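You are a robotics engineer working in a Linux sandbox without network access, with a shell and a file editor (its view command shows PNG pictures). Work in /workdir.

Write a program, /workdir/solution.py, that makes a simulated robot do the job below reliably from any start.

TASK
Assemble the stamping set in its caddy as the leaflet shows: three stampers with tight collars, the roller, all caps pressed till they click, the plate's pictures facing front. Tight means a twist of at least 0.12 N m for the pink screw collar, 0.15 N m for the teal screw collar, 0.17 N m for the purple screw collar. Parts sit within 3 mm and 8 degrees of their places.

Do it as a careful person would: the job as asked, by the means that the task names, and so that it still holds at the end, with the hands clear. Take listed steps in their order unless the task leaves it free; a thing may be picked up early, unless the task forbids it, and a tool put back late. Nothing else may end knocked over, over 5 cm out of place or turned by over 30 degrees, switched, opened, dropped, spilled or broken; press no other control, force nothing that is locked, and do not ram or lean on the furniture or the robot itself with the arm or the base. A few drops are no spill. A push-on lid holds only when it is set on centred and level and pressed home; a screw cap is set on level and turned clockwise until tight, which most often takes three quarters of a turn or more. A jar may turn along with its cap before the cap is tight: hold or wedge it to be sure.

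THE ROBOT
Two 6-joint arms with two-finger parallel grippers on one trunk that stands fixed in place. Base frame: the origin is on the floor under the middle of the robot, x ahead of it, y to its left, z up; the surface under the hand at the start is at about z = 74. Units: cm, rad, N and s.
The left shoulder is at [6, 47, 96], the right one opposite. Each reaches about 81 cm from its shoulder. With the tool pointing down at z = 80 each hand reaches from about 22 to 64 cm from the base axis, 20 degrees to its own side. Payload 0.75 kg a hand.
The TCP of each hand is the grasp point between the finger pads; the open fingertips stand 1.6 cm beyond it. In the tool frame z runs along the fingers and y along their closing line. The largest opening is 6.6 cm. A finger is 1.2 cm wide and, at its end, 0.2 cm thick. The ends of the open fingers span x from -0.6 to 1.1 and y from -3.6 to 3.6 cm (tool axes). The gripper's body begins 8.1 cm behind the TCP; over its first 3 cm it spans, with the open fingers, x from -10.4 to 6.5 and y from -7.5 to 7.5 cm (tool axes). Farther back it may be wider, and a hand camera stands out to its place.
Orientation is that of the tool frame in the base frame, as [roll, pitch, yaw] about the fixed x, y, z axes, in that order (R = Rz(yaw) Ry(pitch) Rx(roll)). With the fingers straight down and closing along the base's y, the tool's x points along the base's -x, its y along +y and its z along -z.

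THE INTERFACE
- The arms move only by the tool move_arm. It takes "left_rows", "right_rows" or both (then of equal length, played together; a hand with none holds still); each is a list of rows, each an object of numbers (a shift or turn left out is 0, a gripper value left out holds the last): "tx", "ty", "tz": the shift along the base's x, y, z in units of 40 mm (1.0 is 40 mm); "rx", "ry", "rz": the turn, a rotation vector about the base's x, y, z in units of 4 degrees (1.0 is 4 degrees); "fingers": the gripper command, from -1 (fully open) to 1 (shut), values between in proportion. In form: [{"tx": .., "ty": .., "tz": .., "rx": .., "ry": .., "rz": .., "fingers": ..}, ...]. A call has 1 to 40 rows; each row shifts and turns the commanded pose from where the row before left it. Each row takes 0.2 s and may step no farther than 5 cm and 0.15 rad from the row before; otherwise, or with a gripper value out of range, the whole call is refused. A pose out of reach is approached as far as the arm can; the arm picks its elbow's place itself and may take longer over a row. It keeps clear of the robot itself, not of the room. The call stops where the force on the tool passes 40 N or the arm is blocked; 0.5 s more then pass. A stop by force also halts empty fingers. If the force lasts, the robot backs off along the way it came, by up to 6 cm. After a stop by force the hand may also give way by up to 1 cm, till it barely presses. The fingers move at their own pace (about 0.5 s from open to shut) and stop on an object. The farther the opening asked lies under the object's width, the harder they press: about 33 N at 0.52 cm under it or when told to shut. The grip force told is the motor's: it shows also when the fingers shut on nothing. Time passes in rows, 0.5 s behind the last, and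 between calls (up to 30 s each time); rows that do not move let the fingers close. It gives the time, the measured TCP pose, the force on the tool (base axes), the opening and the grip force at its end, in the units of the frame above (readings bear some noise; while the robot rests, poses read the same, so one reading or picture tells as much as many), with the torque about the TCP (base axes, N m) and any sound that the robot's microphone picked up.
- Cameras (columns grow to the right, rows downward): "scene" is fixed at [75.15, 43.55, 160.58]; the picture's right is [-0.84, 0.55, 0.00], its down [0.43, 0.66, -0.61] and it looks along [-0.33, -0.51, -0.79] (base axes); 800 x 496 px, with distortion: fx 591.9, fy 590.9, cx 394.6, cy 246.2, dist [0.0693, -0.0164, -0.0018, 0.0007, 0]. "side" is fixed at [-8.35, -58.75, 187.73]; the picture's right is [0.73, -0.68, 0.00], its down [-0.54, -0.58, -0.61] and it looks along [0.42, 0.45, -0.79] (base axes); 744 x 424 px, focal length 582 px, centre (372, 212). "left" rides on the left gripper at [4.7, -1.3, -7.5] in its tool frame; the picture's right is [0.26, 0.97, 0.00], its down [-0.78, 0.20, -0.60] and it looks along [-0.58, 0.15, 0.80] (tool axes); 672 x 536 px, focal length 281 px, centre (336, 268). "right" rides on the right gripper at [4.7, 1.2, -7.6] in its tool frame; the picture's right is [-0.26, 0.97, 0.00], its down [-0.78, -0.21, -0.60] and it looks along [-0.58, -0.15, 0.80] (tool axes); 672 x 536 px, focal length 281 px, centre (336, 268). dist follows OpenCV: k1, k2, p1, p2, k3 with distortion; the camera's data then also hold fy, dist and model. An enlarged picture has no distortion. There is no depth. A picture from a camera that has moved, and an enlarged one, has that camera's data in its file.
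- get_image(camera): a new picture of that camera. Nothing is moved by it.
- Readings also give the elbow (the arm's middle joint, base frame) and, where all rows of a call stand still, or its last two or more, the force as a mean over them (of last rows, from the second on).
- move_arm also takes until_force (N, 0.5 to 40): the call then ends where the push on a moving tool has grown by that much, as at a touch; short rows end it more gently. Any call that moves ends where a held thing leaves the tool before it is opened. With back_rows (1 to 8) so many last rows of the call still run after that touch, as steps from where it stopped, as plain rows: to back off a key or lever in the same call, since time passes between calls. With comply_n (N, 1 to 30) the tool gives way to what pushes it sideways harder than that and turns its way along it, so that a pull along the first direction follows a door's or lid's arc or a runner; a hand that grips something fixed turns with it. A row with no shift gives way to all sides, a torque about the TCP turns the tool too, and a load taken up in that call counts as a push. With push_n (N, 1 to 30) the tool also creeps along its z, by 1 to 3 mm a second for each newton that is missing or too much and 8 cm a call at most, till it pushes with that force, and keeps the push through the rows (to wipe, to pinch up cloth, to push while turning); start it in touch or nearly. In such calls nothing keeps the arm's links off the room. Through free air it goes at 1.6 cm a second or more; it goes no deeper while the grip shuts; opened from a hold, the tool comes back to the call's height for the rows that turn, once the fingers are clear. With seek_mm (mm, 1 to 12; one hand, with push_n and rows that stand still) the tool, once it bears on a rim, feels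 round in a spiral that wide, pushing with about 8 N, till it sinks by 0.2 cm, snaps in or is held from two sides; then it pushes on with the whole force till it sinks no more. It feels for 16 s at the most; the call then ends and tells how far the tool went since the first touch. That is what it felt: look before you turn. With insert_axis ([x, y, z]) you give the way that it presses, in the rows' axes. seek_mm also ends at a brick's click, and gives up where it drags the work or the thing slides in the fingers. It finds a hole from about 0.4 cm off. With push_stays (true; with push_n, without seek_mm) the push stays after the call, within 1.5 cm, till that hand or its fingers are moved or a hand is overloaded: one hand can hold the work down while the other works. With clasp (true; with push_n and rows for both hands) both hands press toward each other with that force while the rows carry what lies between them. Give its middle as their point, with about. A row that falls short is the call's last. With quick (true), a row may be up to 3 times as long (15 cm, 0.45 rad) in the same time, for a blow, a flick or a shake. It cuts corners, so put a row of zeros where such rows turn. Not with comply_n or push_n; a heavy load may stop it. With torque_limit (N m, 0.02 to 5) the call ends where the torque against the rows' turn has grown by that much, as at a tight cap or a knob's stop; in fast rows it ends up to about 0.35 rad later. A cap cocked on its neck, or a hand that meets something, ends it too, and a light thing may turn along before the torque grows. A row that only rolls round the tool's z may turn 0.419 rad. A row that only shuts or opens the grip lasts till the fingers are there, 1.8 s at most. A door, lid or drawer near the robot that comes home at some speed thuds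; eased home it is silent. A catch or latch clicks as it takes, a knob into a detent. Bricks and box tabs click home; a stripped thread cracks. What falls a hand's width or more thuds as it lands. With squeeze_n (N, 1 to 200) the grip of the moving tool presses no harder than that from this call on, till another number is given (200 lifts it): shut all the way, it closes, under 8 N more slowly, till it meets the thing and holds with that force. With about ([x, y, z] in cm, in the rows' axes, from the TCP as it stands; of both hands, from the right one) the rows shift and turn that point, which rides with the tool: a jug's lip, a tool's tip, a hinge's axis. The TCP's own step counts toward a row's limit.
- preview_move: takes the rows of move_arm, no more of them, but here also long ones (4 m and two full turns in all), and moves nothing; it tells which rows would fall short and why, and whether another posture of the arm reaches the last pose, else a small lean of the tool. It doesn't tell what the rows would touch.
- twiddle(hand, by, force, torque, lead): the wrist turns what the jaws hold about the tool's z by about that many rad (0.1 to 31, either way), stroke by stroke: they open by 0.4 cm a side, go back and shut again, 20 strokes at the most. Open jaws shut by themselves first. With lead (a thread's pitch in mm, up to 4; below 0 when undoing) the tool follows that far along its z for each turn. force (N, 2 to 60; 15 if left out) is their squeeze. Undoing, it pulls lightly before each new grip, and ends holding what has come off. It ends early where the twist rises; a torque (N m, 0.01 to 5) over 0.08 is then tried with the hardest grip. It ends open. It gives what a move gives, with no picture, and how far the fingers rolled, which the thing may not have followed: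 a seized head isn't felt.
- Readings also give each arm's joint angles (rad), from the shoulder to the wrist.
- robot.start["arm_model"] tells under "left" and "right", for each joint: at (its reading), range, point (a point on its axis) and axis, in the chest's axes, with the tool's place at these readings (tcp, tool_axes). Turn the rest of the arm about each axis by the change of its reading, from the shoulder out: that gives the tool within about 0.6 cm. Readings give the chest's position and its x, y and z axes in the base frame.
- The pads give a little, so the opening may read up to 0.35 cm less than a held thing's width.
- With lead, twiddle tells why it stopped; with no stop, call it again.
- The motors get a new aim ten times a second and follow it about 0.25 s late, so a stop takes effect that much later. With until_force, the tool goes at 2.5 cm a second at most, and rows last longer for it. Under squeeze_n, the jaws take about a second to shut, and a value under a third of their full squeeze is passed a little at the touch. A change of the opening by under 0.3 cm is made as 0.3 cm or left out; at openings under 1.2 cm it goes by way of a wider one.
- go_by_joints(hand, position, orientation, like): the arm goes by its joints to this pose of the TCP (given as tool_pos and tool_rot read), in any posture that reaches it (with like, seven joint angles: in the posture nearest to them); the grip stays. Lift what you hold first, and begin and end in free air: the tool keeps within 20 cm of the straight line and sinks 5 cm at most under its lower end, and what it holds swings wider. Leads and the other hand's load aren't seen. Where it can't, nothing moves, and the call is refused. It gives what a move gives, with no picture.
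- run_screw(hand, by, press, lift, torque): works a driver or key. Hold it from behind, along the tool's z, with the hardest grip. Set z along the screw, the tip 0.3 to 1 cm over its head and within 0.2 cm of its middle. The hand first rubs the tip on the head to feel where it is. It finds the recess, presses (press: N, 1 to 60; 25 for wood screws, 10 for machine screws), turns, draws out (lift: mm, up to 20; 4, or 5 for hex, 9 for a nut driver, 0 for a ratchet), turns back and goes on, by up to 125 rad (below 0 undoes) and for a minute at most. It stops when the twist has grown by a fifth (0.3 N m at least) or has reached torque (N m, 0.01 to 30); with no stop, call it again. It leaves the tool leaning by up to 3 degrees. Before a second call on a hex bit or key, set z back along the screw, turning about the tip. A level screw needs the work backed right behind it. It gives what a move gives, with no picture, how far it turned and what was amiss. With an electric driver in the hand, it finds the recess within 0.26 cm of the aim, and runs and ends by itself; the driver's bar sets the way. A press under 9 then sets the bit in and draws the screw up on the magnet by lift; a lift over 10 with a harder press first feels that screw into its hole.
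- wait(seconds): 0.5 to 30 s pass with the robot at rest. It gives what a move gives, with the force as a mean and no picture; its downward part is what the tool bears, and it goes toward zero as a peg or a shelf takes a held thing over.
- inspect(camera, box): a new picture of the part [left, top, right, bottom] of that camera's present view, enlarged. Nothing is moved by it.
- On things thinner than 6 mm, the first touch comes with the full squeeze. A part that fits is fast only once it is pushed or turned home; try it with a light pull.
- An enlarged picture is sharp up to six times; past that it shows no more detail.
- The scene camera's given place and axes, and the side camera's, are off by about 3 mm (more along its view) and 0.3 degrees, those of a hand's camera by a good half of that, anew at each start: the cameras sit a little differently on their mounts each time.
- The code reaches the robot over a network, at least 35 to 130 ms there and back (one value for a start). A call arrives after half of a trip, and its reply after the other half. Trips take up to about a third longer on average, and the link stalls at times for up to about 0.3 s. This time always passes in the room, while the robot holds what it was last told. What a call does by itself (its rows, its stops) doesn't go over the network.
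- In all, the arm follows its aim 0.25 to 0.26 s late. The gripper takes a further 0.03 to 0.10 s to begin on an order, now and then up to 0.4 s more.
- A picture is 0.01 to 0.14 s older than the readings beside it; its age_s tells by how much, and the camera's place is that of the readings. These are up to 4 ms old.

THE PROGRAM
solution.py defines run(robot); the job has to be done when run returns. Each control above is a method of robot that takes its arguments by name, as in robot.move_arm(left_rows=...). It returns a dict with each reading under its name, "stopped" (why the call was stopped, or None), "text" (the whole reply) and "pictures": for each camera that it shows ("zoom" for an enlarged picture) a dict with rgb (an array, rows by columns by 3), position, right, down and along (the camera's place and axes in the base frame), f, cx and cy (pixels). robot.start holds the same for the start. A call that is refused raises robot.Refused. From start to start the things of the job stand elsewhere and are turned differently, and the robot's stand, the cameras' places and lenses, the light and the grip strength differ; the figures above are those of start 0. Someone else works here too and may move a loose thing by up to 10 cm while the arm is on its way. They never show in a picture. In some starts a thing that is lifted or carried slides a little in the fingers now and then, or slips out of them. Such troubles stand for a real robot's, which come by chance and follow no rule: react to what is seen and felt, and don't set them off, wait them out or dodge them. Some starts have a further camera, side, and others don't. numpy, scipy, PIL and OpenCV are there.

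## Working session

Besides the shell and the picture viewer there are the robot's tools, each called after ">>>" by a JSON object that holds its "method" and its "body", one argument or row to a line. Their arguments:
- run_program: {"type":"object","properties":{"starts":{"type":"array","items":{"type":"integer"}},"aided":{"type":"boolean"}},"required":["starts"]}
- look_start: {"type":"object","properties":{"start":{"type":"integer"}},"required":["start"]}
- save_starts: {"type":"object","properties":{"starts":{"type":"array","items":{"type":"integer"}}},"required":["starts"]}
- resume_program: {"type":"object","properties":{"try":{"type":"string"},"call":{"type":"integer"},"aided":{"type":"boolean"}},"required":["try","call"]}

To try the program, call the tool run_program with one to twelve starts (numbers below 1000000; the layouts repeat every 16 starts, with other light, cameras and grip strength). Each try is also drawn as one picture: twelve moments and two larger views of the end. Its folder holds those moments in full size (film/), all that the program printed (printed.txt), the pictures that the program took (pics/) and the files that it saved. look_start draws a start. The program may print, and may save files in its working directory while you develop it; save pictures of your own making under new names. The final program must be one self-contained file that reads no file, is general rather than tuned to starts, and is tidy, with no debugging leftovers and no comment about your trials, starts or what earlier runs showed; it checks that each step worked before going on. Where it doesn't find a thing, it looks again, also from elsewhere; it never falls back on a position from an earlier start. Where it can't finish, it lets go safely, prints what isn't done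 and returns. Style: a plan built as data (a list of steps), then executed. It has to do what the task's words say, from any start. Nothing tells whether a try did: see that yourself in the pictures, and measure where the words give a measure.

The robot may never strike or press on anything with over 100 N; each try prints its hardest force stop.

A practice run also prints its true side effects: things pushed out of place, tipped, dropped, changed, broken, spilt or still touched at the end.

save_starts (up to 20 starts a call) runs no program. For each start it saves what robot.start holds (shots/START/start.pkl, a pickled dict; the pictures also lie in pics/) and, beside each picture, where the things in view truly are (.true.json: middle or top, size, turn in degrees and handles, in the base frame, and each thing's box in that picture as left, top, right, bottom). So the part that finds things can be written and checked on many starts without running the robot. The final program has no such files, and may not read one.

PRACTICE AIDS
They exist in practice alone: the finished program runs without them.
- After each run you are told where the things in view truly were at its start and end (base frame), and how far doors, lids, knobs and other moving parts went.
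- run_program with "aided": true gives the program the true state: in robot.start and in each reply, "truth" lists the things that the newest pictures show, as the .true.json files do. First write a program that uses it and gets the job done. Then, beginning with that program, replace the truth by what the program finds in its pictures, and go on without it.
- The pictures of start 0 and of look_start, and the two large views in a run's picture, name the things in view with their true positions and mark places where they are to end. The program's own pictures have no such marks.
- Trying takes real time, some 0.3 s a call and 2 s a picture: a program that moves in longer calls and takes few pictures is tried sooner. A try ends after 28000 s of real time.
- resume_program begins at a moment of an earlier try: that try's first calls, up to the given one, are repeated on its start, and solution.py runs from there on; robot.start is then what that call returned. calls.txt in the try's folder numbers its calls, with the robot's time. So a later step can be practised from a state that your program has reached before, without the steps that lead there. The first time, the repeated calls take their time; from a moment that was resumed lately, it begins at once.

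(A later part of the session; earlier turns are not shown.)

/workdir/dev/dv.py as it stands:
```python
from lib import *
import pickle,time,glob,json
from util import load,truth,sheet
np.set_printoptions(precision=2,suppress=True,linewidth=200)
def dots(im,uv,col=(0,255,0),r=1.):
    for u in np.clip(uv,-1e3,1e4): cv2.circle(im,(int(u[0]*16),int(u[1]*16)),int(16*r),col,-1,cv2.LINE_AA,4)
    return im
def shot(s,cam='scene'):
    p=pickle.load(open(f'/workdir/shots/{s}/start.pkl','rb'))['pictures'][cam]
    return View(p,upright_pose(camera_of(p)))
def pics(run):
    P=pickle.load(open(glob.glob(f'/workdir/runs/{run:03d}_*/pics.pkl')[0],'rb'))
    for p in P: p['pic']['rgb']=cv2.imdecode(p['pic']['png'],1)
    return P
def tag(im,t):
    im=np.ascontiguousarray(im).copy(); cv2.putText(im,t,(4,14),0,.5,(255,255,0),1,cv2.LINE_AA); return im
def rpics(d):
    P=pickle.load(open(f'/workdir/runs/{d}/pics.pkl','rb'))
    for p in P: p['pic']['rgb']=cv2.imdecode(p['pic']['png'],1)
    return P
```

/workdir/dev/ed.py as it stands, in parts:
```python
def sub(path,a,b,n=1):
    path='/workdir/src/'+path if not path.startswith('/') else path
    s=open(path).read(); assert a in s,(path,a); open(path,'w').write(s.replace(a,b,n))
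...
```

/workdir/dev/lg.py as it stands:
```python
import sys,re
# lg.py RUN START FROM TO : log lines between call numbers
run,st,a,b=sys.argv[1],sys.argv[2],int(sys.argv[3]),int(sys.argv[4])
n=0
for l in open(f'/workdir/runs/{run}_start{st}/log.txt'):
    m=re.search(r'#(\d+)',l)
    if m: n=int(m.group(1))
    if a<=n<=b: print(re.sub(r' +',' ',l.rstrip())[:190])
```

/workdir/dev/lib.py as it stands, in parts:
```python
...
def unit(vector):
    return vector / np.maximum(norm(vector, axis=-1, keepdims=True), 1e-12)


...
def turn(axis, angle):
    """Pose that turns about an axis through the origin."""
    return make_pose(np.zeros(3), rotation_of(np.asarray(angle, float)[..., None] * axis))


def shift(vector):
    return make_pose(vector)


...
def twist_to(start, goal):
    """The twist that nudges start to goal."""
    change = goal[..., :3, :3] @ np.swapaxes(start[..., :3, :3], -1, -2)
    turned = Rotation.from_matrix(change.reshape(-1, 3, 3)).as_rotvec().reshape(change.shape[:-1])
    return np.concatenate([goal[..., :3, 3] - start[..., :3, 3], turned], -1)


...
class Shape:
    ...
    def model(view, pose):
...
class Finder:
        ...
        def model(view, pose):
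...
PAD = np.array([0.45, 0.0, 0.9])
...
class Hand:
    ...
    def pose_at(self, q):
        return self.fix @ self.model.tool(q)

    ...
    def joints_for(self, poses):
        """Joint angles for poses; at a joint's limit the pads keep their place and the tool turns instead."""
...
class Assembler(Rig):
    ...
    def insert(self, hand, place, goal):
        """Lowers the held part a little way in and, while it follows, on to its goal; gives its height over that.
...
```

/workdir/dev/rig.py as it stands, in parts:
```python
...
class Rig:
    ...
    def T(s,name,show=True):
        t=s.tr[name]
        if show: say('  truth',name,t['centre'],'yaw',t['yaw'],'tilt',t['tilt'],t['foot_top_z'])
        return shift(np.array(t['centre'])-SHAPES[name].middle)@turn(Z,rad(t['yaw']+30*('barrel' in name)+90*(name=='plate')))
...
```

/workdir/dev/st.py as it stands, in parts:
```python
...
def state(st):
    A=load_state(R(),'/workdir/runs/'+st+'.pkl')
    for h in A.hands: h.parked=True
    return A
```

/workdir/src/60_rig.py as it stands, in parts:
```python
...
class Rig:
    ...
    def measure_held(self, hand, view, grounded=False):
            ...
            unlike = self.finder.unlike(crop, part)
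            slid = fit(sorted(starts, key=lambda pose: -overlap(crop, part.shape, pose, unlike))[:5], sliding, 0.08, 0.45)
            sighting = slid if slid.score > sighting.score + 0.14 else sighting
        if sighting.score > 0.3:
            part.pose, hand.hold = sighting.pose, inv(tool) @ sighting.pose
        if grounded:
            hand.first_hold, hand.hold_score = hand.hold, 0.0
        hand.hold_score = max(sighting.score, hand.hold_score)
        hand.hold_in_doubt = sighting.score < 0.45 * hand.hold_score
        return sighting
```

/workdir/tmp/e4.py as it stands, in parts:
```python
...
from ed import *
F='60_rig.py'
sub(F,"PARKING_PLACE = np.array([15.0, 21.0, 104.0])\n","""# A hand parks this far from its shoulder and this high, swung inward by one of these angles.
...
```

```bash
cd /workdir && python - <<'E'
import sys; sys.path.insert(0,'dev')
from ed import *
sub('60_rig.py',"hand.hold_in_doubt = sighting.score < 0.45 * hand.hold_score","hand.hold_in_doubt = sighting.score < 0.45 * hand.hold_score and sighting.support < 0.45")
E
python build.py final; python dev/lg.py 034 79 300 760
```

```text
 #304 look right: not registered
 #304 held s0.85 sup0.98 w1.46 foot [ 1.15 -0.02 2.54] err [-0.08 0.05 0.22] tilt 1/0
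 #306 look right: not registered
 #306 held s0.80 sup0.97 w1.46 foot [ 1.15 -0.01 2.54] err [-0.09 0.06 0.13] tilt 0/0
 place seat right tilt 24 az 53 camz -0.4 q [ 0.91 0.92 0.94 -0.03 0.81 0. ]
 #311 held s0.71 sup0.84 w1.46 foot [ 1.15 -0. 2.53] err [-0.01 -0.06 0.13] tilt 0/1
 #311 stray pink barrel s0.88 sup0.95 moved [0.01 0.02 0.01] err [-0.01 0.04 0.01] tilt 1/0 dyaw 0
 land 4 [ 0.09 0.14 -0.03] trim [ 1. -3. 6. -1. -1. 3.]
 #320 held s0.74 sup0.94 w1.46 foot [1.16 0.01 2.52] err [-0.09 0.02 0.18] tilt 0/1
 #320 stray pink barrel s0.77 sup0.91 moved [0.01 0.02 0.02] err [-0.01 0.05 0.02] tilt 1/0 dyaw 0
 #327 held s0.72 sup0.93 w1.46 foot [1.17 0.01 2.51] err [-0.04 0.02 0.12] tilt 0/1
 #327 stray pink barrel s0.75 sup0.88 moved [0.01 0.03 0.01] err [-0.01 0.05 0.01] tilt 1/0 dyaw 0
 #327 insert from [0.01 0.03 1.17] [0. 0.2 0.1] true [0.05 0.01 1.05]
 #329 INS pink jelly seat 0.12 F [3. 4. 4.] | -5 d-12,-6 | 22 d10,9
 #334 measure_seated pink jelly s0.70 sup0.94 moved [0.02 0.03 0.02] err [-0.03 0.03 0.07] tilt 0/0
 => truth [46.6, 3.3, 81.2] tilt 0 yaw -33.0 off seat [ 0.05 0.01 -0.05]
STEP 4 put teal jelly #334 t497
 grasp left tilt 41 az -89 camz -0.6 q [-0.19 0.51 2.28 -1.42 0.74 2.51] h1.9 rise 3.3 1 0.1s
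 #344 look left: not registered
 #344 locate s0.92 [35.88 27.1 75.44] err [ 0.01 -0.07 0.14] tilt 99/99
 grasp left tilt 47 az -88 camz 0.7 q [-0.11 0.57 2.29 -1.51 0.85 -0.46] h1.9 rise 3.3 1 0.1s
 grasp left tilt 47 az -88 camz 0.7 q [-0.11 0.57 2.29 -1.51 0.85 -0.46] h1.9 rise 3.3 1 0.2s
 #350 look left: not registered
 #350 locate s0.62 [35.74 26.74 75.36] err [-0.14 -0.43 0.06] tilt 93/99
 grasp left tilt 40 az 92 camz 0.6 q [-0.84 0.79 1.6 0.38 1.38 0.38] h1.9 rise 3.1 1 0.2s
 #356 look left: not registered
 #356 locate s0.62 [35.86 26.56 75.32] err [-0.02 -0.61 0.02] tilt 92/99
 grasp left tilt 40 az 94 camz 0.6 q [-0.83 0.8 1.58 0.36 1.4 0.37] h1.9 rise 3.1 1 0.2s
 #360 look left: not registered
 #360 locate s0.58 [35.68 26.51 75.14] err [-0.19 -0.66 -0.16] tilt 174/99
 grasp left tilt 27 az -57 camz 0.4 q [-0.44 0.39 2.41 -1.89 0.29 -1.05] h1.6 rise 3.3 66 12.8s
 #367 look left: not registered
 #367 locate s0.98 [35.89 26.98 75.64] err [ 0.01 -0.18 0.34] tilt 94/99
 grasp left tilt 49 az -89 camz 0.8 q [-0.09 0.58 2.28 -1.51 0.89 -0.45] h1.6 rise 3.1 66 0.3s
 #373 look left: not registered
 #373 locate s0.60 [35.77 26.73 75.36] err [-0.11 -0.44 0.06] tilt 92/99
 TROUBLE #373 the teal jelly looks different each time
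 #392 <genexpr> purple jelly s0.75 sup0.83 moved [-0.01 -0.06 0.02] err [ 0. -0.08 0.07] tilt 0/0
 #392 <genexpr> purple jelly s0.75 sup0.85 moved [-0.1 -0.07 0.03] err [-0.1 -0.1 0.08] tilt 1/0
 #392 <genexpr> purple jelly s0.70 sup0.85 moved [-0.1 -0.07 0.03] err [-0.1 -0.1 0.08] tilt 1/0
 #392 <genexpr> teal barrel s0.83 sup0.91 moved [-0.01 -0.03 0.02] err [-0.07 -0.09 0.02] tilt 1/0 dyaw -0
 #392 <genexpr> teal barrel s0.73 sup0.66 moved [ 0.03 -0.05 0.04] err [ 0.04 -0.09 0.04] tilt 1/0 dyaw -0
 #392 <genexpr> teal barrel s0.81 sup0.88 moved [-0.02 -0.03 0.02] err [-0.07 -0.09 0.02] tilt 1/0 dyaw -0
 #392 <genexpr> pink jelly s0.59 sup0.86 moved [-0.11 -0.08 0.01] err [-0.19 -0.11 0.06] tilt 1/0
 #392 <genexpr> pink jelly s0.57 sup0.79 moved [-0. -0.08 0. ] err [-0.06 -0.12 0.05] tilt 1/0
 #392 <genexpr> pink jelly s0.56 sup0.77 moved [-0.01 -0.08 0.01] err [-0.06 -0.11 0.06] tilt 1/0
 #392 survey 6s caddy [49.08 -6.73 77.2 ] leaflet [ 68.16 -10.22]
 teal jelly [35.8 26.96 75.3 ] s0.66 az 91 err [-0.08 -0.21 0. ] tilt 101/99
STEP 4 put teal jelly #392 t576
 grasp left tilt 41 az -89 camz -0.6 q [-0.18 0.51 2.27 -1.4 0.75 2.52] h1.9 rise 3.3 1 0.1s
 #398 look left: not registered
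 #398 locate s0.90 [35.9 27.09 75.46] err [ 0.03 -0.08 0.16] tilt 99/99
 grasp left tilt 47 az -89 camz 0.7 q [-0.11 0.57 2.27 -1.48 0.85 -0.5 ] h1.9 rise 3.3 1 0.2s
 grasp left tilt 47 az -89 camz 0.7 q [-0.11 0.57 2.27 -1.48 0.85 -0.5 ] h1.9 rise 3.3 1 0.2s
 #404 look left: not registered
 #404 locate s0.63 [35.75 26.71 75.33] err [-0.12 -0.46 0.03] tilt 93/99
 grasp left tilt 40 az 92 camz 0.6 q [-0.84 0.8 1.59 0.38 1.39 0.4 ] h1.9 rise 3.1 1 0.1s
 #410 look left: not registered
 #410 locate s0.67 [35.91 26.99 75.08] err [ 0.03 -0.18 -0.22] tilt 96/99
 grasp left tilt 43 az -88 camz 0.7 q [-0.14 0.54 2.29 -1.48 0.79 -0.53] h1.6 rise 3.1 1 0.1s
 #416 look left: not registered
 #416 locate s0.80 [35.94 27.09 75.39] err [ 0.06 -0.08 0.09] tilt 97/99
 grasp left tilt 44 az -88 camz 0.7 q [-0.13 0.55 2.28 -1.47 0.81 -0.52] h1.9 rise 3.2 1 0.1s
 #422 look left: not registered
 #422 locate s0.90 [35.99 27.07 75.46] err [ 0.11 -0.1 0.16] tilt 95/99
 #428 down [0.25 0. 0.17] [-0.14 0.53 2.27 -1.43 0.77 -0.57] F [-0.3 0.5 3.7]
 #430 look left: not registered
 #430 held s0.91 sup0.97 w2.20 foot [ 1.93 -0.01 2.17] err [ 0.12 -0.16 0.13] tilt 94/99
 #432 look left: not registered
 #432 held s0.80 sup0.73 w2.20 foot [1.91 0.01 2.19] err [ 0.09 -0.16 0.1 ] tilt 94/99
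 place seat left tilt 52 az -0 camz -0.8 q [-1.09 0.98 1.01 0.98 0.98 -1.73]
 #437 held s0.24 sup0.52 w2.20 foot [1.91 0.01 2.19] err [ 0.01 -0.11 0.26] tilt 0/4
 place rest [36.02 25.82 75.56] up [-0.02 1. -0.08] v100.0 left tilt 43 az -88 camz 0.7 q [-0.14 0.53 2.28 -1.46 0.78 -0.54]
 #443 look left: not registered
 #443 held s0.73 sup0.64 w2.20 foot [1.93 0.02 2.2 ] err [ 0.03 -0.14 0.19] tilt 95/96
 land 1 [0.16 0.03 0.26] trim [ 0. -0. -0. -0. 0. 0.]
 #446 look left: not registered
 #446 held s0.72 sup0.62 w2.20 foot [1.93 0.02 2.21] err [ 0.07 -0.08 0.17] tilt 95/96
 #446 insert from [0.15 0.02 0.71] [ 0.1 -0. -0. ] true [0.09 0.1 0.54]
 #447 INS teal jelly rest 0.07 F [-5. 0. 3.] | 17 d24,-6
 TROUBLE #447 the teal jelly has slid in the fingers
 #468 <genexpr> purple jelly s0.73 sup0.80 moved [-0.01 -0.06 0.02] err [ 0. -0.07 0.07] tilt 0/0
 #468 <genexpr> purple jelly s0.74 sup0.83 moved [-0.1 -0.07 0.03] err [-0.1 -0.1 0.08] tilt 1/0
 #468 <genexpr> purple jelly s0.70 sup0.83 moved [-0.1 -0.07 0.03] err [-0.1 -0.1 0.08] tilt 1/0
 #468 <genexpr> teal barrel s0.81 sup0.87 moved [-0.01 -0.04 0.02] err [-0.07 -0.08 0.02] tilt 1/0 dyaw -0
 #468 <genexpr> teal barrel s0.73 sup0.67 moved [ 0.04 -0.05 0.04] err [ 0.04 -0.09 0.04] tilt 1/0 dyaw -0
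 #468 <genexpr> teal barrel s0.81 sup0.88 moved [-0.01 -0.03 0.02] err [-0.07 -0.09 0.02] tilt 1/0 dyaw -0
 #468 <genexpr> pink jelly s0.59 sup0.84 moved [-0.11 -0.08 0.01] err [-0.19 -0.11 0.06] tilt 1/0
 #468 <genexpr> pink jelly s0.58 sup0.80 moved [-0. -0.08 0. ] err [-0.06 -0.12 0.05] tilt 1/0
 #468 <genexpr> pink jelly s0.55 sup0.75 moved [-0. -0.09 0.01] err [-0.05 -0.12 0.06] tilt 1/0
 #468 survey 7s caddy [49.08 -6.73 77.2 ] leaflet [ 68.16 -10.22]
 teal jelly [36.04 26.92 75.3 ] s0.68 az 91 err [-0.04 -0.25 0. ] tilt 100/99
STEP 4 put teal jelly #468 t677
 grasp left tilt 48 az -90 camz 0.7 q [-0.11 0.58 2.26 -1.48 0.87 -0.48] h1.6 rise 3.3 1 0.1s
 #474 look left: not registered
 #474 locate s0.70 [36.16 27.05 75.32] err [ 0.08 -0.12 0.02] tilt 98/99
 grasp left tilt 46 az -88 camz 0.7 q [-0.11 0.57 2.27 -1.49 0.83 -0.5 ] h1.9 rise 3.3 1 0.1s
 land 2 [ 0.21 -0.06 0.09] trim [-1. -1. -7. 7. 4. -8.]
 #480 look left: not registered
 #480 locate s0.88 [36.18 27.03 75.42] err [ 0.1 -0.14 0.12] tilt 93/99
 land 2 [ 0.09 -0.15 -0.07] trim [ 2. -1. -2. 2. 4. -2.]
 #488 look left: not registered
 #488 held s0.91 sup0.97 w2.20 foot [ 2.14 -0.02 2.21] err [ 0.14 -0.19 0.09] tilt 93/99
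 #490 look left: not registered
 #490 held s0.79 sup0.73 w2.20 foot [ 2.13 -0.03 2.22] err [ 0.04 -0.09 0.03] tilt 93/99
 place seat left tilt 53 az -96 camz -0.8 q [-0.65 0.95 1.09 -1.15 0.91 1.62]
 #495 held s0.51 sup0.68 w2.20 foot [ 2.15 -0.02 2.22] err [-0. -0.06 0.15] tilt 0/5
 #495 stray teal barrel s0.75 sup0.62 moved [ 0.01 -0.03 0.03] err [-0.01 -0.12 0.03] tilt 2/0 dyaw -0
 #500 held s0.54 sup0.67 w2.20 foot [ 2.15 -0.09 2.22] err [-0.05 -0.09 0.11] tilt 0/5
 #500 stray teal barrel s0.61 sup0.46 moved [-0.01 -0.02 0.01] err [-0.02 -0.09 0.01] tilt 1/0 dyaw -0
 #500 insert from [-0.03 0.01 1.26] [-0.3 0.2 0.2] true [0.02 0.11 1.15]
 #501 INS teal jelly seat 0.68 F [-6. 5. 4.] | 43 d24,-5
 #504 held s0.49 sup0.64 w2.20 foot [ 2.17 -0.08 2.2 ] err [-0.07 -0.06 0.08] tilt 1/6
 place seat left tilt 53 az -96 camz -0.8 q [-0.64 0.95 1.09 -1.16 0.91 1.63]
 #509 held s0.52 sup0.75 w2.20 foot [ 2.16 -0.02 2.21] err [-0.03 -0.1 0.16] tilt 0/5
 #509 stray teal barrel s0.74 sup0.62 moved [-0.02 -0.05 0.05] err [-0.05 -0.16 0.04] tilt 2/0 dyaw -0
 #518 held s0.60 sup0.75 w2.20 foot [ 2.3 -0.01 1.97] err [-0.01 0.06 0.13] tilt 3/5
 #518 stray teal barrel s0.58 sup0.41 moved [-0. -0.02 0.02] err [-0.03 -0.08 0.02] tilt 1/0 dyaw -0
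 #527 held s0.58 sup0.75 w2.20 foot [ 2.29 -0.04 1.97] err [-0.06 0.16 0.2 ] tilt 0/2
 #527 stray teal barrel s0.57 sup0.38 moved [ 0. 0. -0.01] err [-0.02 -0. -0.01] tilt 0/0 dyaw -0
 #527 insert from [-0.04 0.08 1.15] [ 0.1 0.3 -0. ] true [ 0.02 -0.09 0.95]
 #528 INS teal jelly seat 0.92 F [-3. 3. 5.] | 67 d34,-14
 #531 held s0.50 sup0.87 w2.20 foot [ 2.28 -0.01 1.97] err [0. 0.09 0.21] tilt 1/2
 place seat left tilt 56 az -7 camz -0.8 q [-1.09 0.93 1.16 1.18 0.86 -1.86]
 #536 held s0.28 sup0.59 w2.20 foot [ 2.28 -0.01 1.97] err [-0.19 -0.06 0.32] tilt 1/2
 place rest [36.2 25.78 75.49] up [-0.01 1. -0.06] v100.0 left tilt 37 az -90 camz 0.6 q [-0.19 0.5 2.26 -1.32 0.7 -0.71]
 #542 look left: not registered
 #542 held s0.96 sup0.98 w2.20 foot [ 2.19 -0.03 2.19] err [ 0.13 -0.14 0.11] tilt 91/95
 land 1 [ 0.26 -0.08 0.12] trim [ 0. 0. -1. 0. 1. -0.]
 #545 look left: not registered
 #545 held s0.93 sup0.98 w2.20 foot [ 2.18 -0.03 2.2 ] err [ 0.16 -0.12 0.08] tilt 93/98
 #545 insert from [ 0.26 -0.08 0.55] [0.3 0. 0.2] true [0.1 0.04 0.48]
 #546 INS teal jelly rest -0.06 F [-7. 2. 8.] | 4 d29,3
 TROUBLE #546 the teal jelly has slid in the fingers
 #567 <genexpr> purple jelly s0.73 sup0.81 moved [-0.01 -0.07 0.02] err [ 0.01 -0.08 0.07] tilt 0/0
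 #567 <genexpr> purple jelly s0.74 sup0.84 moved [-0.1 -0.07 0.03] err [-0.1 -0.1 0.08] tilt 1/0
 #567 <genexpr> purple jelly s0.70 sup0.83 moved [-0.1 -0.08 0.03] err [-0.1 -0.1 0.08] tilt 1/0
 #567 <genexpr> teal barrel s0.81 sup0.86 moved [-0.02 -0.04 0.02] err [-0.1 -0.11 0.02] tilt 2/0 dyaw -0
 #567 <genexpr> teal barrel s0.76 sup0.73 moved [ 0.02 -0.05 0.04] err [ 0.01 -0.13 0.04] tilt 1/0 dyaw -0
 #567 <genexpr> teal barrel s0.84 sup0.95 moved [-0.02 -0.04 0.02] err [-0.08 -0.1 0.02] tilt 2/0 dyaw -0
 #567 <genexpr> pink jelly s0.59 sup0.84 moved [-0.11 -0.08 0.01] err [-0.19 -0.11 0.06] tilt 1/0
 #567 <genexpr> pink jelly s0.57 sup0.79 moved [-0.01 -0.08 -0. ] err [-0.07 -0.12 0.05] tilt 1/0
 #567 <genexpr> pink jelly s0.54 sup0.75 moved [-0.01 -0.08 0.01] err [-0.07 -0.11 0.06] tilt 1/0
 #567 survey 5s caddy [49.08 -6.73 77.2 ] leaflet [ 68.16 -10.22]
 teal jelly [36.27 26.98 75.3 ] s0.66 az 89 err [-0.01 -0.19 -0. ] tilt 99/99
STEP 4 put teal jelly #567 t813
 grasp left tilt 46 az -91 camz 0.7 q [-0.11 0.59 2.24 -1.42 0.86 -0.52] h1.9 rise 3.3 1 0.1s
 #573 look left: not registered
 #573 locate s0.66 [36.45 27.11 75.36] err [ 0.17 -0.06 0.06] tilt 96/99
 grasp left tilt 44 az -89 camz 0.7 q [-0.13 0.56 2.26 -1.44 0.81 -0.56] h1.9 rise 3.2 1 0.1s
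 land 2 [-0.03 -0.16 -0.19] trim [ 3. -6. -3. 3. 0. -4.]
 #579 look left: not registered
 #579 locate s0.90 [36.48 27.08 75.45] err [ 0.2 -0.09 0.15] tilt 94/99
 #585 look left: not registered
 #585 held s0.76 sup0.68 w2.20 foot [ 2.11 -0.01 2.19] err [ 0.2 -0.17 0.04] tilt 94/98
 #587 look left: not registered
 #587 held s0.79 sup0.74 w2.20 foot [2.09 0. 2.22] err [ 0.09 -0.14 0.06] tilt 94/99
 place seat left tilt 52 az -22 camz -0.8 q [-1.01 0.82 1.33 1.18 0.56 -1.68]
 #592 held s0.35 sup0.63 w2.20 foot [2.08 0.01 2.23] err [ 0.08 -0.11 0.21] tilt 0/5
 place rest [36.49 25.83 75.54] up [-0.01 1. -0.07] v100.0 left tilt 43 az -90 camz 0.7 q [-0.13 0.55 2.25 -1.39 0.8 -0.59]
 #598 look left: not registered
 #598 held s0.77 sup0.74 w2.20 foot [2.08 0.01 2.25] err [ 0.11 -0.18 -0.01] tilt 94/99
 land 1 [ 0.23 -0.11 0.08] trim [ 0. -1. -0. 0. 0. -0.]
 #601 look left: not registered
 #601 held s0.75 sup0.67 w2.20 foot [2.07 0.02 2.26] err [ 0.13 -0.2 -0.04] tilt 94/100
 #601 insert from [ 0.23 -0.11 0.51] [ 0.1 -0.2 -0.1] true [0.1 0.09 0.55]
 #602 INS teal jelly rest -0.02 F [-5. 0. 4.] | 8 d26,-12
 TROUBLE #602 the teal jelly has slid in the fingers
 #623 <genexpr> purple jelly s0.77 sup0.86 moved [-0.01 -0.06 0.02] err [ 0. -0.08 0.07] tilt 0/0
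 #623 <genexpr> purple jelly s0.74 sup0.84 moved [-0.1 -0.07 0.03] err [-0.1 -0.1 0.08] tilt 1/0
 #623 <genexpr> purple jelly s0.71 sup0.83 moved [-0.1 -0.07 0.03] err [-0.1 -0.1 0.08] tilt 1/0
 #623 <genexpr> teal barrel s0.80 sup0.85 moved [-0.02 -0.04 0.02] err [-0.1 -0.11 0.02] tilt 2/0 dyaw -0
 #623 <genexpr> teal barrel s0.76 sup0.72 moved [ 0.02 -0.05 0.04] err [ 0.01 -0.13 0.04] tilt 1/0 dyaw -0
 #623 <genexpr> teal barrel s0.84 sup0.94 moved [-0.01 -0.03 0.02] err [-0.08 -0.1 0.02] tilt 2/0 dyaw -0
 #623 <genexpr> pink jelly s0.59 sup0.86 moved [-0.11 -0.08 0.01] err [-0.19 -0.11 0.06] tilt 1/0
 #623 <genexpr> pink jelly s0.57 sup0.78 moved [-0.01 -0.08 -0. ] err [-0.06 -0.11 0.05] tilt 1/0
 #623 <genexpr> pink jelly s0.56 sup0.77 moved [-0. -0.08 0.01] err [-0.06 -0.11 0.06] tilt 1/0
 #623 survey 5s caddy [49.08 -6.73 77.2 ] leaflet [ 68.16 -10.22]
 teal jelly [36.36 26.87 75.31] s0.62 az 91 err [-0.31 -0.2 0.01] tilt 100/99
STEP 4 put teal jelly #623 t882
 grasp left tilt 48 az -89 camz 0.7 q [-0.1 0.59 2.25 -1.48 0.88 -0.48] h1.6 rise 3.3 1 0.1s
 #625 MOVED teal jelly [36.1, 26.8, 75.3] 99 -> [43.5, 30.4, 75.3] 99
 #629 look left: not registered
 TROUBLE #629 the teal jelly is not where it was
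 #648 <genexpr> purple jelly s0.74 sup0.81 moved [-0.01 -0.06 0.03] err [ 0. -0.08 0.08] tilt 0/0
 #648 <genexpr> purple jelly s0.74 sup0.85 moved [-0.1 -0.07 0.03] err [-0.1 -0.1 0.08] tilt 1/0
 #648 <genexpr> purple jelly s0.71 sup0.83 moved [-0.1 -0.07 0.03] err [-0.1 -0.1 0.08] tilt 1/0
 #648 <genexpr> teal barrel s0.81 sup0.86 moved [-0.02 -0.04 0.03] err [-0.1 -0.11 0.02] tilt 2/0 dyaw -0
 #648 <genexpr> teal barrel s0.76 sup0.72 moved [ 0.02 -0.05 0.04] err [ 0.01 -0.12 0.04] tilt 1/0 dyaw -0
 #648 <genexpr> teal barrel s0.82 sup0.91 moved [-0.02 -0.03 0.02] err [-0.08 -0.1 0.02] tilt 2/0 dyaw -0
 #648 <genexpr> pink jelly s0.59 sup0.85 moved [-0.11 -0.08 0.01] err [-0.19 -0.11 0.06] tilt 1/0
 #648 <genexpr> pink jelly s0.59 sup0.82 moved [-0.01 -0.08 0. ] err [-0.06 -0.11 0.05] tilt 1/0
 #648 <genexpr> pink jelly s0.56 sup0.78 moved [-0. -0.08 0.01] err [-0.06 -0.12 0.06] tilt 1/0
 #648 survey 6s caddy [49.08 -6.73 77.2 ] leaflet [ 68.16 -10.22]
 teal jelly [43.99 30.6 75.31] s0.60 az -83 err [ 0.01 -0.07 0.01] tilt 99/99
STEP 6 put purple collar #648 t909
 grasp right tilt 7 az -91 camz -0.1 q [ 0.64 0.5 1.94 -0.16 0.72 2.33] h1.1 rise 2.1 1 1.0s
 #654 look right: not registered
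 #654 locate s0.92 [ 39.2 -25.75 75.58] err [ 0.12 -0.12 -0.02] tilt 0/0
 grasp right tilt 8 az -88 camz -0.1 q [ 0.65 0.5 1.93 -0.18 0.73 2.36] h1.1 rise 2.1 1 0.5s
 #658 look right: not registered
 #658 locate s0.92 [ 39.2 -25.72 75.55] err [ 0.12 -0.08 -0.05] tilt 1/0
 #664 look right: not registered
 #664 held s0.91 sup0.94 w4.67 foot [0.58 0.01 1.84] err [ 0.1 -0.11 -0.04] tilt 1/0
 #666 look right: not registered
 #666 held s0.85 sup0.90 w4.67 foot [0.57 0. 1.85] err [ 0.09 -0.06 -0.01] tilt 1/1
 place seat right tilt 8 az 166 camz -0.1 q [ 0.72 0.87 1. 0.08 1.29 -2.12]
 #671 held s0.68 sup0.70 w4.67 foot [ 0.58 -0. 1.86] err [ 0. -0. 0.08] tilt 1/0
 #671 stray purple barrel s0.89 sup1.00 moved [-0.01 0. 0. ] err [-0.03 0.01 0. ] tilt 1/0 dyaw -1
 #674 held s0.76 sup0.75 w4.67 foot [0.58 0. 1.86] err [ 0.01 -0.01 0.1 ] tilt 0/1
 #674 stray purple barrel s0.57 sup0.32 moved [-0.01 0.01 0. ] err [-0.01 0.01 0. ] tilt 1/0 dyaw -1
 #674 insert from [0. 0. 1.35] [ 0.1 -0.3 -0.1] true [-0.02 0.01 1.25]
 #676 INS purple collar seat 0.12 F [9. 8. 0.] | -12 d7,6 tw36 | 22 d-0,-4 tw25
 #682 measure_seated purple collar s0.87 sup0.86 moved [0.01 0.02 0.03] err [ 0.02 0.01 -0.02] tilt 0/0
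 => truth [46.6, -10.3, 81.4] tilt 0 yaw -96.0 off seat [-0.02 0.01 0.05]
STEP 7 tighten purple collar #682 t973
 #691 stray purple collar s0.81 sup0.76 moved [0.02 0. 0.04] err [ 0.03 -0.01 -0.01] tilt 0/0
 #699 stroke 150 w4.67 -0.02 0.06 0.11
 #709 stroke 255 w4.79 0.00 0.05 0.04
 #720 stroke 360 w4.64 -0.00 0.12 0.02 0.04
 #730 stroke 465 w4.79 0.01 -0.01 0.11
 #740 stroke 570 w4.65 0.08 0.07 0.08
 #750 stroke 675 w4.79 -0.01 0.06 0.10
 land 2 [0.12 0.16 0.06] trim [-1. -1. 4. -1. 2. -5.]
```

```bash
cd /workdir && sed -i "s/    if a<=n<=b: print/    if a<=n<=b and '<genexpr>' not in l and 'not registered' not in l: print/" dev/lg.py && grep -n -E "^STEP|TROUBLE|MOVED|slid|STOP" runs/034_start79/log.txt | cut -c1-170 | tail -42
```

```text
302:   #625 MOVED teal jelly [36.1, 26.8, 75.3] 99 -> [43.5, 30.4, 75.3] 99
304: TROUBLE #629 the teal jelly is not where it was
316:STEP 6 put purple collar #648 t909
336:STEP 7 tighten purple collar #682 t973
352:STEP 10 put pink collar #819 t1192
370:   #847 MOVED pink jelly [46.6, 3.4, 81.2] 0 -> [46.3, 3.9, 81.3] 9
371:   #848 MOVED pink jelly [46.3, 3.9, 81.3] 9 -> [46.6, 3.3, 81.2] 0
385:STEP 11 tighten pink collar #883 t1299
401:STEP 12 put purple cap #1027 t1521
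422:STEP 13 press purple cap #1072 t1586
427:STEP 16 put pink cap #1091 t1611
449:STEP 17 press pink cap #1132 t1670
454:STEP 18 put handle #1153 t1700
476:STEP 19 put roll #1213 t1790
496:STEP 20 put end cap #1256 t1853
519:STEP 21 press end cap #1307 t1929
524:STEP 22 put plate #1322 t1951
544:   #1359 MOVED teal barrel [46.5, -3.1, 78.2] 0 -> [45.7, -3.3, 78.2] 0
545:   #1359 MOVED purple barrel [46.5, -10.2, 78.2] 0 -> [44.8, -10.4, 78.5] 11
546:   #1359 MOVED purple jelly [46.5, -10.2, 81.2] 0 -> [44.2, -10.3, 81.5] 11
547:   #1359 MOVED handle [46.5, -17.2, 81.0] 0 -> [44.5, -17.4, 81.0] 0
548:   #1359 MOVED roll [46.6, -17.2, 83.5] 0 -> [44.4, -17.4, 83.5] 0
549:   #1359 MOVED purple collar [46.5, -10.2, 80.8] 0 -> [44.3, -10.3, 81.1] 11
550:   #1359 MOVED purple cap [46.5, -10.2, 82.1] 0 -> [44.0, -10.3, 82.4] 11
551:   #1359 MOVED end cap [46.5, -17.2, 86.6] 0 -> [44.5, -17.4, 86.6] 0
552:   #1359 move_arm STOP stopped in row 8 (right hand): the force on the tool passed its limit at 40 N (the readings are from after the 
554:   #1361 MOVED teal barrel [45.7, -3.3, 78.2] 0 -> [45.0, -3.4, 78.2] 0
555:   #1361 MOVED purple barrel [44.8, -10.4, 78.6] 11 -> [43.6, -10.4, 78.6] 10
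556:   #1361 MOVED purple jelly [44.2, -10.3, 81.5] 11 -> [43.1, -10.3, 81.6] 10
557:   #1361 MOVED handle [44.6, -17.4, 81.0] 0 -> [42.5, -17.4, 81.1] 5
558:   #1361 MOVED roll [44.5, -17.4, 83.5] 0 -> [42.2, -17.4, 83.5] 5
559:   #1361 MOVED purple collar [44.3, -10.3, 81.1] 11 -> [43.2, -10.3, 81.1] 10
560:   #1361 MOVED purple cap [44.1, -10.3, 82.4] 11 -> [43.0, -10.3, 82.5] 10
561:   #1361 MOVED end cap [44.6, -17.4, 86.6] 0 -> [42.0, -17.5, 86.7] 5
562:   #1361 move_arm STOP stopped in row 7 (right hand): the force on the tool passed its limit at 40 N (the readings are from after the 
563: TROUBLE #1362 stopped in row 7 (right hand): the force on the tool passed its limit at 40 N (the readings are from after the stop); the commanded pose is now the mea
564:   #1364 MOVED roll [42.2, -17.4, 83.5] 4 -> [42.8, -17.4, 83.5] 0
565:   #1364 MOVED plate [45.2, -17.2, 85.8] 28 -> [48.0, -15.3, 77.1] 90
566:   #1364 MOVED end cap [42.1, -17.4, 86.7] 4 -> [42.9, -17.4, 86.6] 0
567:   #1365 move_arm STOP stopped in row 5 (right hand): the force on the tool passed its limit at 40 N (the readings are from after the 
568:   #1369 move_arm STOP stopped in row 6 (right hand): the force on the tool passed its limit at 40 N (the readings are from after the 
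569:   #1373 move_arm STOP stopped in row 4 (right hand): the force on the tool passed its limit at 40 N (the readings are from after the 
```

```bash
cd /workdir && sed -n '524,543p;552,553p;569,600p' runs/034_start79/log.txt | cut -c1-230; sed -n '1355,1366p' runs/034_start79/calls.txt | cut -c1-250; ls runs/034_start79 runs/034_start79/film
```

```text
STEP 22 put plate #1322 t1951
  grasp right tilt 15 az 94 camz -0.3 q [ 0.81  0.37  2.02  0.32  0.54 -1.04] h4.9  rise 2.7 4 0.3s
   #1328 look right: not registered
  #1328 locate s0.98 [ 33.34 -16.19  77.76]  err [ 0.26  0.04 -0.04] tilt 3/5
  grasp right tilt 15 az 100 camz -0.3 q [ 0.8   0.39  1.99  0.33  0.58 -1.06] h4.9  rise 2.7 4 0.2s
     land 2 [ 0.22 -0.14 -0.08] trim [  3.  -2.   2.   8.  -2. -11.]
   #1334 look right: not registered
  #1334 locate s0.98 [ 33.27 -16.21  77.72]  err [ 0.19  0.02 -0.08] tilt 4/5
     land 2 [-0.05 -0.23  0.02] trim [ 4.  1. -6. -7. -0. 11.]
  #1340 down [0.11 0.23 0.06] [ 0.78  0.4   1.97  0.37  0.6  -1.09] F [-5.7 -5.6  2.2]
   #1342 look right: not registered
  #1342 held s0.98 sup0.98 w0.11 foot [ 2.75 -0.04  5.38]   err [ 0.19 -0.09 -0.07] tilt 5/6
   #1344 look right: not registered
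  #1344 held s0.74 sup0.74 w0.10 foot [2.64 0.   5.46]   err [ 0.1  -0.12  0.19] tilt 5/7
  place seat right tilt 13 az 91 camz -0.2 q [ 0.7   1.06  0.66  0.15  1.22 -0.92]
   #1349 look right: not registered
  #1349 held s0.78 sup0.78 w0.10 foot [ 2.49 -0.07  5.56]   err [0.11 0.08 0.26] tilt 2/2
     land 4 [-0.16 -0.07 -0.07] trim [ 1.  7. -4.  0.  5. -0.]
   #1358 look right: not registered
  #1358 held s0.72 sup0.72 w0.10 foot [ 2.22 -0.06  5.69]   err [0.11 0.16 0.4 ] tilt 3/3
   #1359 move_arm STOP stopped in row 8 (right hand): the force on the tool passed its limit at 40 N (the readings are from after the 
     restate True right [0. 0. 0. 0. 0. 0.] -> [  0. -18.  -2.  -0.   4.  -2.]
   #1373 move_arm STOP stopped in row 4 (right hand): the force on the tool passed its limit at 40 N (the readings are from after the 
Traceback (most recent call last):
  File "solution.py", line 2702, in run
    try: A.assemble()
         ~~~~~~~~~~^^
  File "solution.py", line 2548, in assemble
    insist(recovery)
    ~~~~~~^^^^^^^^^^
  File "solution.py", line 2558, in insist
    return action()
  File "solution.py", line 2583, in g
    r=f(*a,**k)
  File "solution.py", line 2502, in back_off
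    hand.rise(5.0)
    ~~~~~~~~~^^^^^
  File "solution.py", line 1523, in rise
    self.glide(shift(height * Z) @ self.pose_at(self.intent))
    ~~~~~~~~~~^^^^^^^^^^^^^^^^^^^^^^^^^^^^^^^^^^^^^^^^^^^^^^^
  File "solution.py", line 1520, in glide
    self.follow(self.joints_for(nudge(start, np.linspace(0, 1, count + 1)[1:, None] * twist)), speed, 0.1, push)
    ~~~~~~~~~~~^^^^^^^^^^^^^^^^^^^^^^^^^^^^^^^^^^^^^^^^^^^^^^^^^^^^^^^^^^^^^^^^^^^^^^^^^^^^^^^^^^^^^^^^^^^^^^^^^
  File "solution.py", line 1504, in follow
    self.send(aims + aims[-1:])
    ~~~~~~~~~^^^^^^^^^^^^^^^^^^
  File "solution.py", line 1457, in send
    raise Trouble(stopped)
<run_path>.Trouble: stopped in row 4 (right hand): the force on the tool passed its limit at 40 N (the readings are from after the stop); the commanded pose is now the measured one

1355 2009.8 s move_arm
1356 2011.2 s move_arm
1357 2014.1 s move_arm
1358 2014.2 s get_image
1359 2018.8 s move_arm
1360 2019.6 s go_by_joints
1361 2021.5 s move_arm
1362 2022.2 s go_by_joints
1363 2023.2 s move_arm
1364 2024.3 s move_arm
1365 2025.9 s move_arm
1366 2026.7 s go_by_joints
runs/034_start79:
calls.txt
film
film.png
log.txt
looks.pkl
pics
printed.txt
solution.py
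state0_97.pkl
state10_819.pkl
state11_883.pkl
state12_1027.pkl
state13_1072.pkl
state16_1091.pkl
state17_1132.pkl
state18_1153.pkl
state19_1213.pkl
state1_61.pkl
state20_1256.pkl
state21_1307.pkl
state22_1322.pkl
state2_143.pkl
state3_181.pkl
state4_222.pkl
state4_334.pkl
state4_392.pkl
state4_468.pkl
state4_567.pkl
state4_623.pkl
state5_286.pkl
state6_648.pkl
state7_682.pkl

runs/034_start79/film:
00_0s.png
01_45s.png
02_143s.png
03_224s.png
04_345s.png
05_514s.png
06_753s.png
07_882s.png
08_1063s.png
09_1311s.png
10_1793s.png
11_2036s.png
```

```bash
cd /workdir/dev && cat v1.py st.py pf.py | head -70; python pf.py 034_start79:350 034_start79:373 034_start79:344 034_start79:437
```

```text
from rl import *
import sys
run=sys.argv[1]; ns=[int(a) for a in sys.argv[2:]]
L=looks(run); ims=[]
if not ns: print([(l['n'],l['hand'][0]) for l in L][:40]); sys.exit()
for l in L:
    if l['n'] in ns:
        v=lview(l); im=np.ascontiguousarray(load(l['file'])['rgb'].copy())
        e=caddy_edges(v,l['caddy'])
        for p in v.project(e.points):
            if abs(p).max()<2000: cv2.circle(im,tuple(np.round(p*16).astype(int)),16,(255,0,0),-1,cv2.LINE_AA,4)
        cv2.putText(im,str(l['n']),(5,20),0,.7,(255,255,0),2); ims.append(im)
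while len(ims)%2: ims.append(ims[0]*0)
cv2.imwrite('/workdir/tmp/a.png',np.concatenate([np.concatenate(ims[i:i+2],1) for i in range(0,len(ims),2)])[...,::-1])
import sys,importlib.util,types,pickle,time,numpy as np
src=open('/workdir/dev/lib.py').read()+'\nCFG={}\n'+open('/workdir/dev/rec.py').read()
m=types.ModuleType('m'); sys.modules['m']=m; exec(src,m.__dict__); globals().update({k:v for k,v in m.__dict__.items() if k!='__name__'})
class R:
    start=dict(left_width=6.6,right_width=6.6)
D.log=sys.stdout
def state(st):
    A=load_state(R(),'/workdir/runs/'+st+'.pkl')
    for h in A.hands: h.parked=True
    return A
from rl import *
import sys
# pf.py RUN:n ... : whole hand views with the caddy's edge points and mask
ims=[]
for a in sys.argv[1:]:
    run,n=a.split(':'); l=[l for l in looks(run) if l['n']==int(n)][0]
    v=lview(l); R=Rig.__new__(Rig); R.scene=lscene(l); mask=R.free_of_parts(v)
    e=caddy_edges(v,l['caddy']); off,found,inv_=find_edges(v,e,2,mask)
    im=v.rgb.copy(); im[mask==0]=im[mask==0]*.6+np.array([60,0,0])
    for q,f,i,o in zip(v.project(e.points),found,inv_,off): dots(im,[q],(0,255,0) if f and abs(o)<1.2 else (255,0,0) if i else (255,255,0),1.3)
    ims.append(tag(im,a))
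sheet(ims,2,'/workdir/tmp/a.png')
```

View /workdir/tmp/a.png

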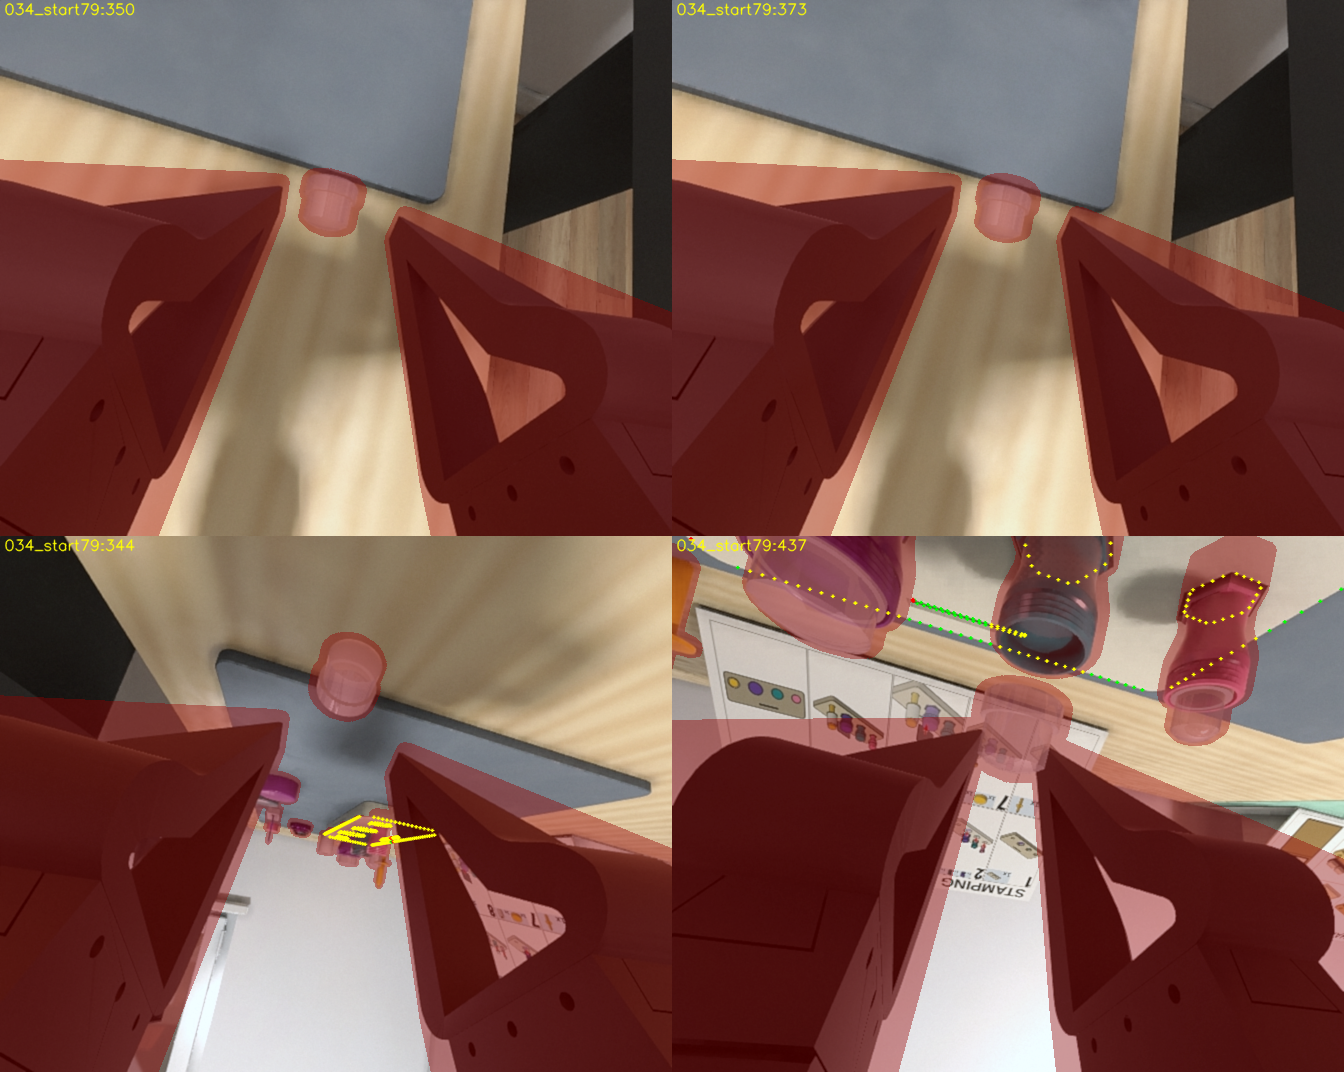

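```bash
cd /workdir/dev && cat rl.py | head -40; cat > jf.py <<'E'
from st import *
A=state('034_start79/state22_1322'); h=A.hands[1]
q=np.array([0.7,1.06,0.66,0.15,1.22,-0.92]); T=h.pose_at(q)
for d in (0,.5,1,1.5,2,3,5):
    for name,G in (('out',shift(d*unit(T[:3,3]-h.model.shoulder))@T),('up',shift(d*Z)@T),('nod',T@shift([2,0,5.5])@turn(Y,-.04*d)@shift([-2,0,-5.5])),('nod-',T@shift([2,0,5.5])@turn(Y,.04*d)@shift([-2,0,-5.5]))):
        r=h.joints_for(G); e=twist_to(G@shift(PAD),h.pose_at(r)@shift(PAD)); print(d,name,r,e[:3],np.degrees(e[3:]).round())
E
python jf.py
```

```text
from dv import *
from util import load
def looks(run):
    d=glob.glob(f'/workdir/runs/{run}*')[0]; L=pickle.load(open(d+'/looks.pkl','rb'))
    import os
    F=sorted([f for f in glob.glob(d+'/pics/*.png') if f.endswith(('left.png','right.png')) and not os.path.basename(f).startswith('000')],key=lambda f:int(os.path.basename(f).split('_')[0]))
    if len(F)!=len(L): print('pics',len(F),'looks',len(L))
    for l,f in zip(L[::-1],F[::-1]): l['file']=f
    G={}
    for l in L:
        if l.get('gain') is None and G.get(l['hand']) is None: G[l['hand']]=white_balance(lview(l),l['caddy'])
    for l in L:
        if l.get('gain') is None: l['gain']=G.get(l['hand'])
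    return L
def lview(l):
    f=l['file']
    v=View(load(f),l['pose'])
    for side in(-1,1): v.hide(apply(l['tool'],finger_corners(l['opening'],side)),6)
    if l.get('gain') is not None: v.balance(l['gain'])
    return v
def lscene(l):
    sc=Scene(l['caddy']); sc.leaflet=l['leaflet']
    for n,(pose,pl,s) in l['parts'].items(): p=sc.parts[n]; p.pose,p.placed,p.score=pose,pl,s
    return sc
def drawpart(im,v,shape,pose,col=(0,255,0)):
    for _,px in outlines(v,shape,pose): cv2.polylines(im,[np.round(px*16).astype(np.int32)],True,col,1,cv2.LINE_AA,4)
    return im
def up(im,k): return cv2.resize(im,None,fx=k,fy=k,interpolation=cv2.INTER_CUBIC)
0 out [ 0.7   1.06  0.66  0.15  1.22 -0.92] [0. 0. 0.] [ 0. -0. -0.]
0 up [ 0.7   1.06  0.66  0.15  1.22 -0.92] [0. 0. 0.] [ 0. -0. -0.]
0 nod [ 0.7   1.06  0.66  0.15  1.22 -0.92] [0. 0. 0.] [ 0. -0. -0.]
0 nod- [ 0.7   1.06  0.66  0.15  1.22 -0.92] [0. 0. 0.] [ 0. -0. -0.]
0.5 out [ 0.7   1.1   0.58  0.15  1.25 -0.91] [0. 0. 0.] [ 0. -0. -0.]
0.5 up [ 0.7   1.05  0.65  0.15  1.23 -0.92] [0. 0. 0.] [ 0. -0. -0.]
0.5 nod [ 0.69  1.04  0.71  0.17  1.19 -0.94] [0. 0. 0.] [ 0. -0. -0.]
0.5 nod- [ 0.71  1.08  0.61  0.13  1.26 -0.9 ] [0. 0. 0.] [ 0. -0. -0.]
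1 out [ 0.7   1.15  0.49  0.15  1.3  -0.9 ] [0. 0. 0.] [ 0. -0. -0.]
1 up [ 0.7   1.05  0.65  0.15  1.24 -0.92] [0. 0. 0.] [ 0. -0. -0.]
1 nod [ 0.69  1.02  0.75  0.19  1.15 -0.95] [0. 0. 0.] [ 0. -0. -0.]
1 nod- [ 0.71  1.11  0.55  0.11  1.3  -0.89] [0. 0. 0.] [ 0. -0. -0.]
1.5 out [ 0.7   1.22  0.36  0.14  1.61 -0.85] [-3.96 -3.33 -0.19] [-9. 11. -0.]
1.5 up [ 0.7   1.05  0.64  0.15  1.26 -0.91] [0. 0. 0.] [ 0. -0. -0.]
1.5 nod [ 0.68  1.    0.79  0.21  1.12 -0.97] [0. 0. 0.] [ 0. -0. -0.]
1.5 nod- [ 0.72  1.15  0.48  0.1   1.35 -0.88] [0. 0. 0.] [ 0. -0. -0.]
2 out [ 0.7   1.22  0.36  0.14  1.66 -0.84] [-5.19 -4.38  0.09] [-11.  13.  -0.]
2 up [ 0.7   1.04  0.63  0.15  1.27 -0.91] [0. 0. 0.] [ 0. -0. -0.]
2 nod [ 0.67  0.99  0.82  0.23  1.1  -0.99] [0. 0. 0.] [ 0. -0. -0.]
2 nod- [ 0.73  1.2   0.38  0.08  1.41 -0.86] [0. 0. 0.] [ 0. -0. -0.]
3 out [ 0.7   1.22  0.36  0.14  1.64 -0.84] [-5.67 -4.78  0.26] [-11.  13.  -0.]
3 up [ 0.7   1.04  0.61  0.15  1.3  -0.91] [0. 0. 0.] [ 0. -0. -0.]
3 nod [ 0.66  0.96  0.89  0.27  1.04 -1.03] [0. 0. 0.] [ 0. -0. -0.]
3 nod- [ 0.74  1.22  0.36  0.05  1.77 -0.82] [-5.52 -5.02  0.02] [-13.  14.  -0.]
5 out [ 0.7   1.22  0.36  0.14  1.61 -0.85] [-6.62 -5.6   0.6 ] [-9. 11. -0.]
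5 up [ 0.7   1.03  0.55  0.14  1.35 -0.9 ] [0. 0. 0.] [ 0. -0. -0.]
5 nod [ 0.63  0.91  1.    0.37  0.95 -1.13] [0. 0. 0.] [ 0. -0. -0.]
5 nod- [ 0.76  1.22  0.36 -0.01  1.81 -0.81] [-6.14 -5.87  0.31] [-13.  13.  -0.]
```

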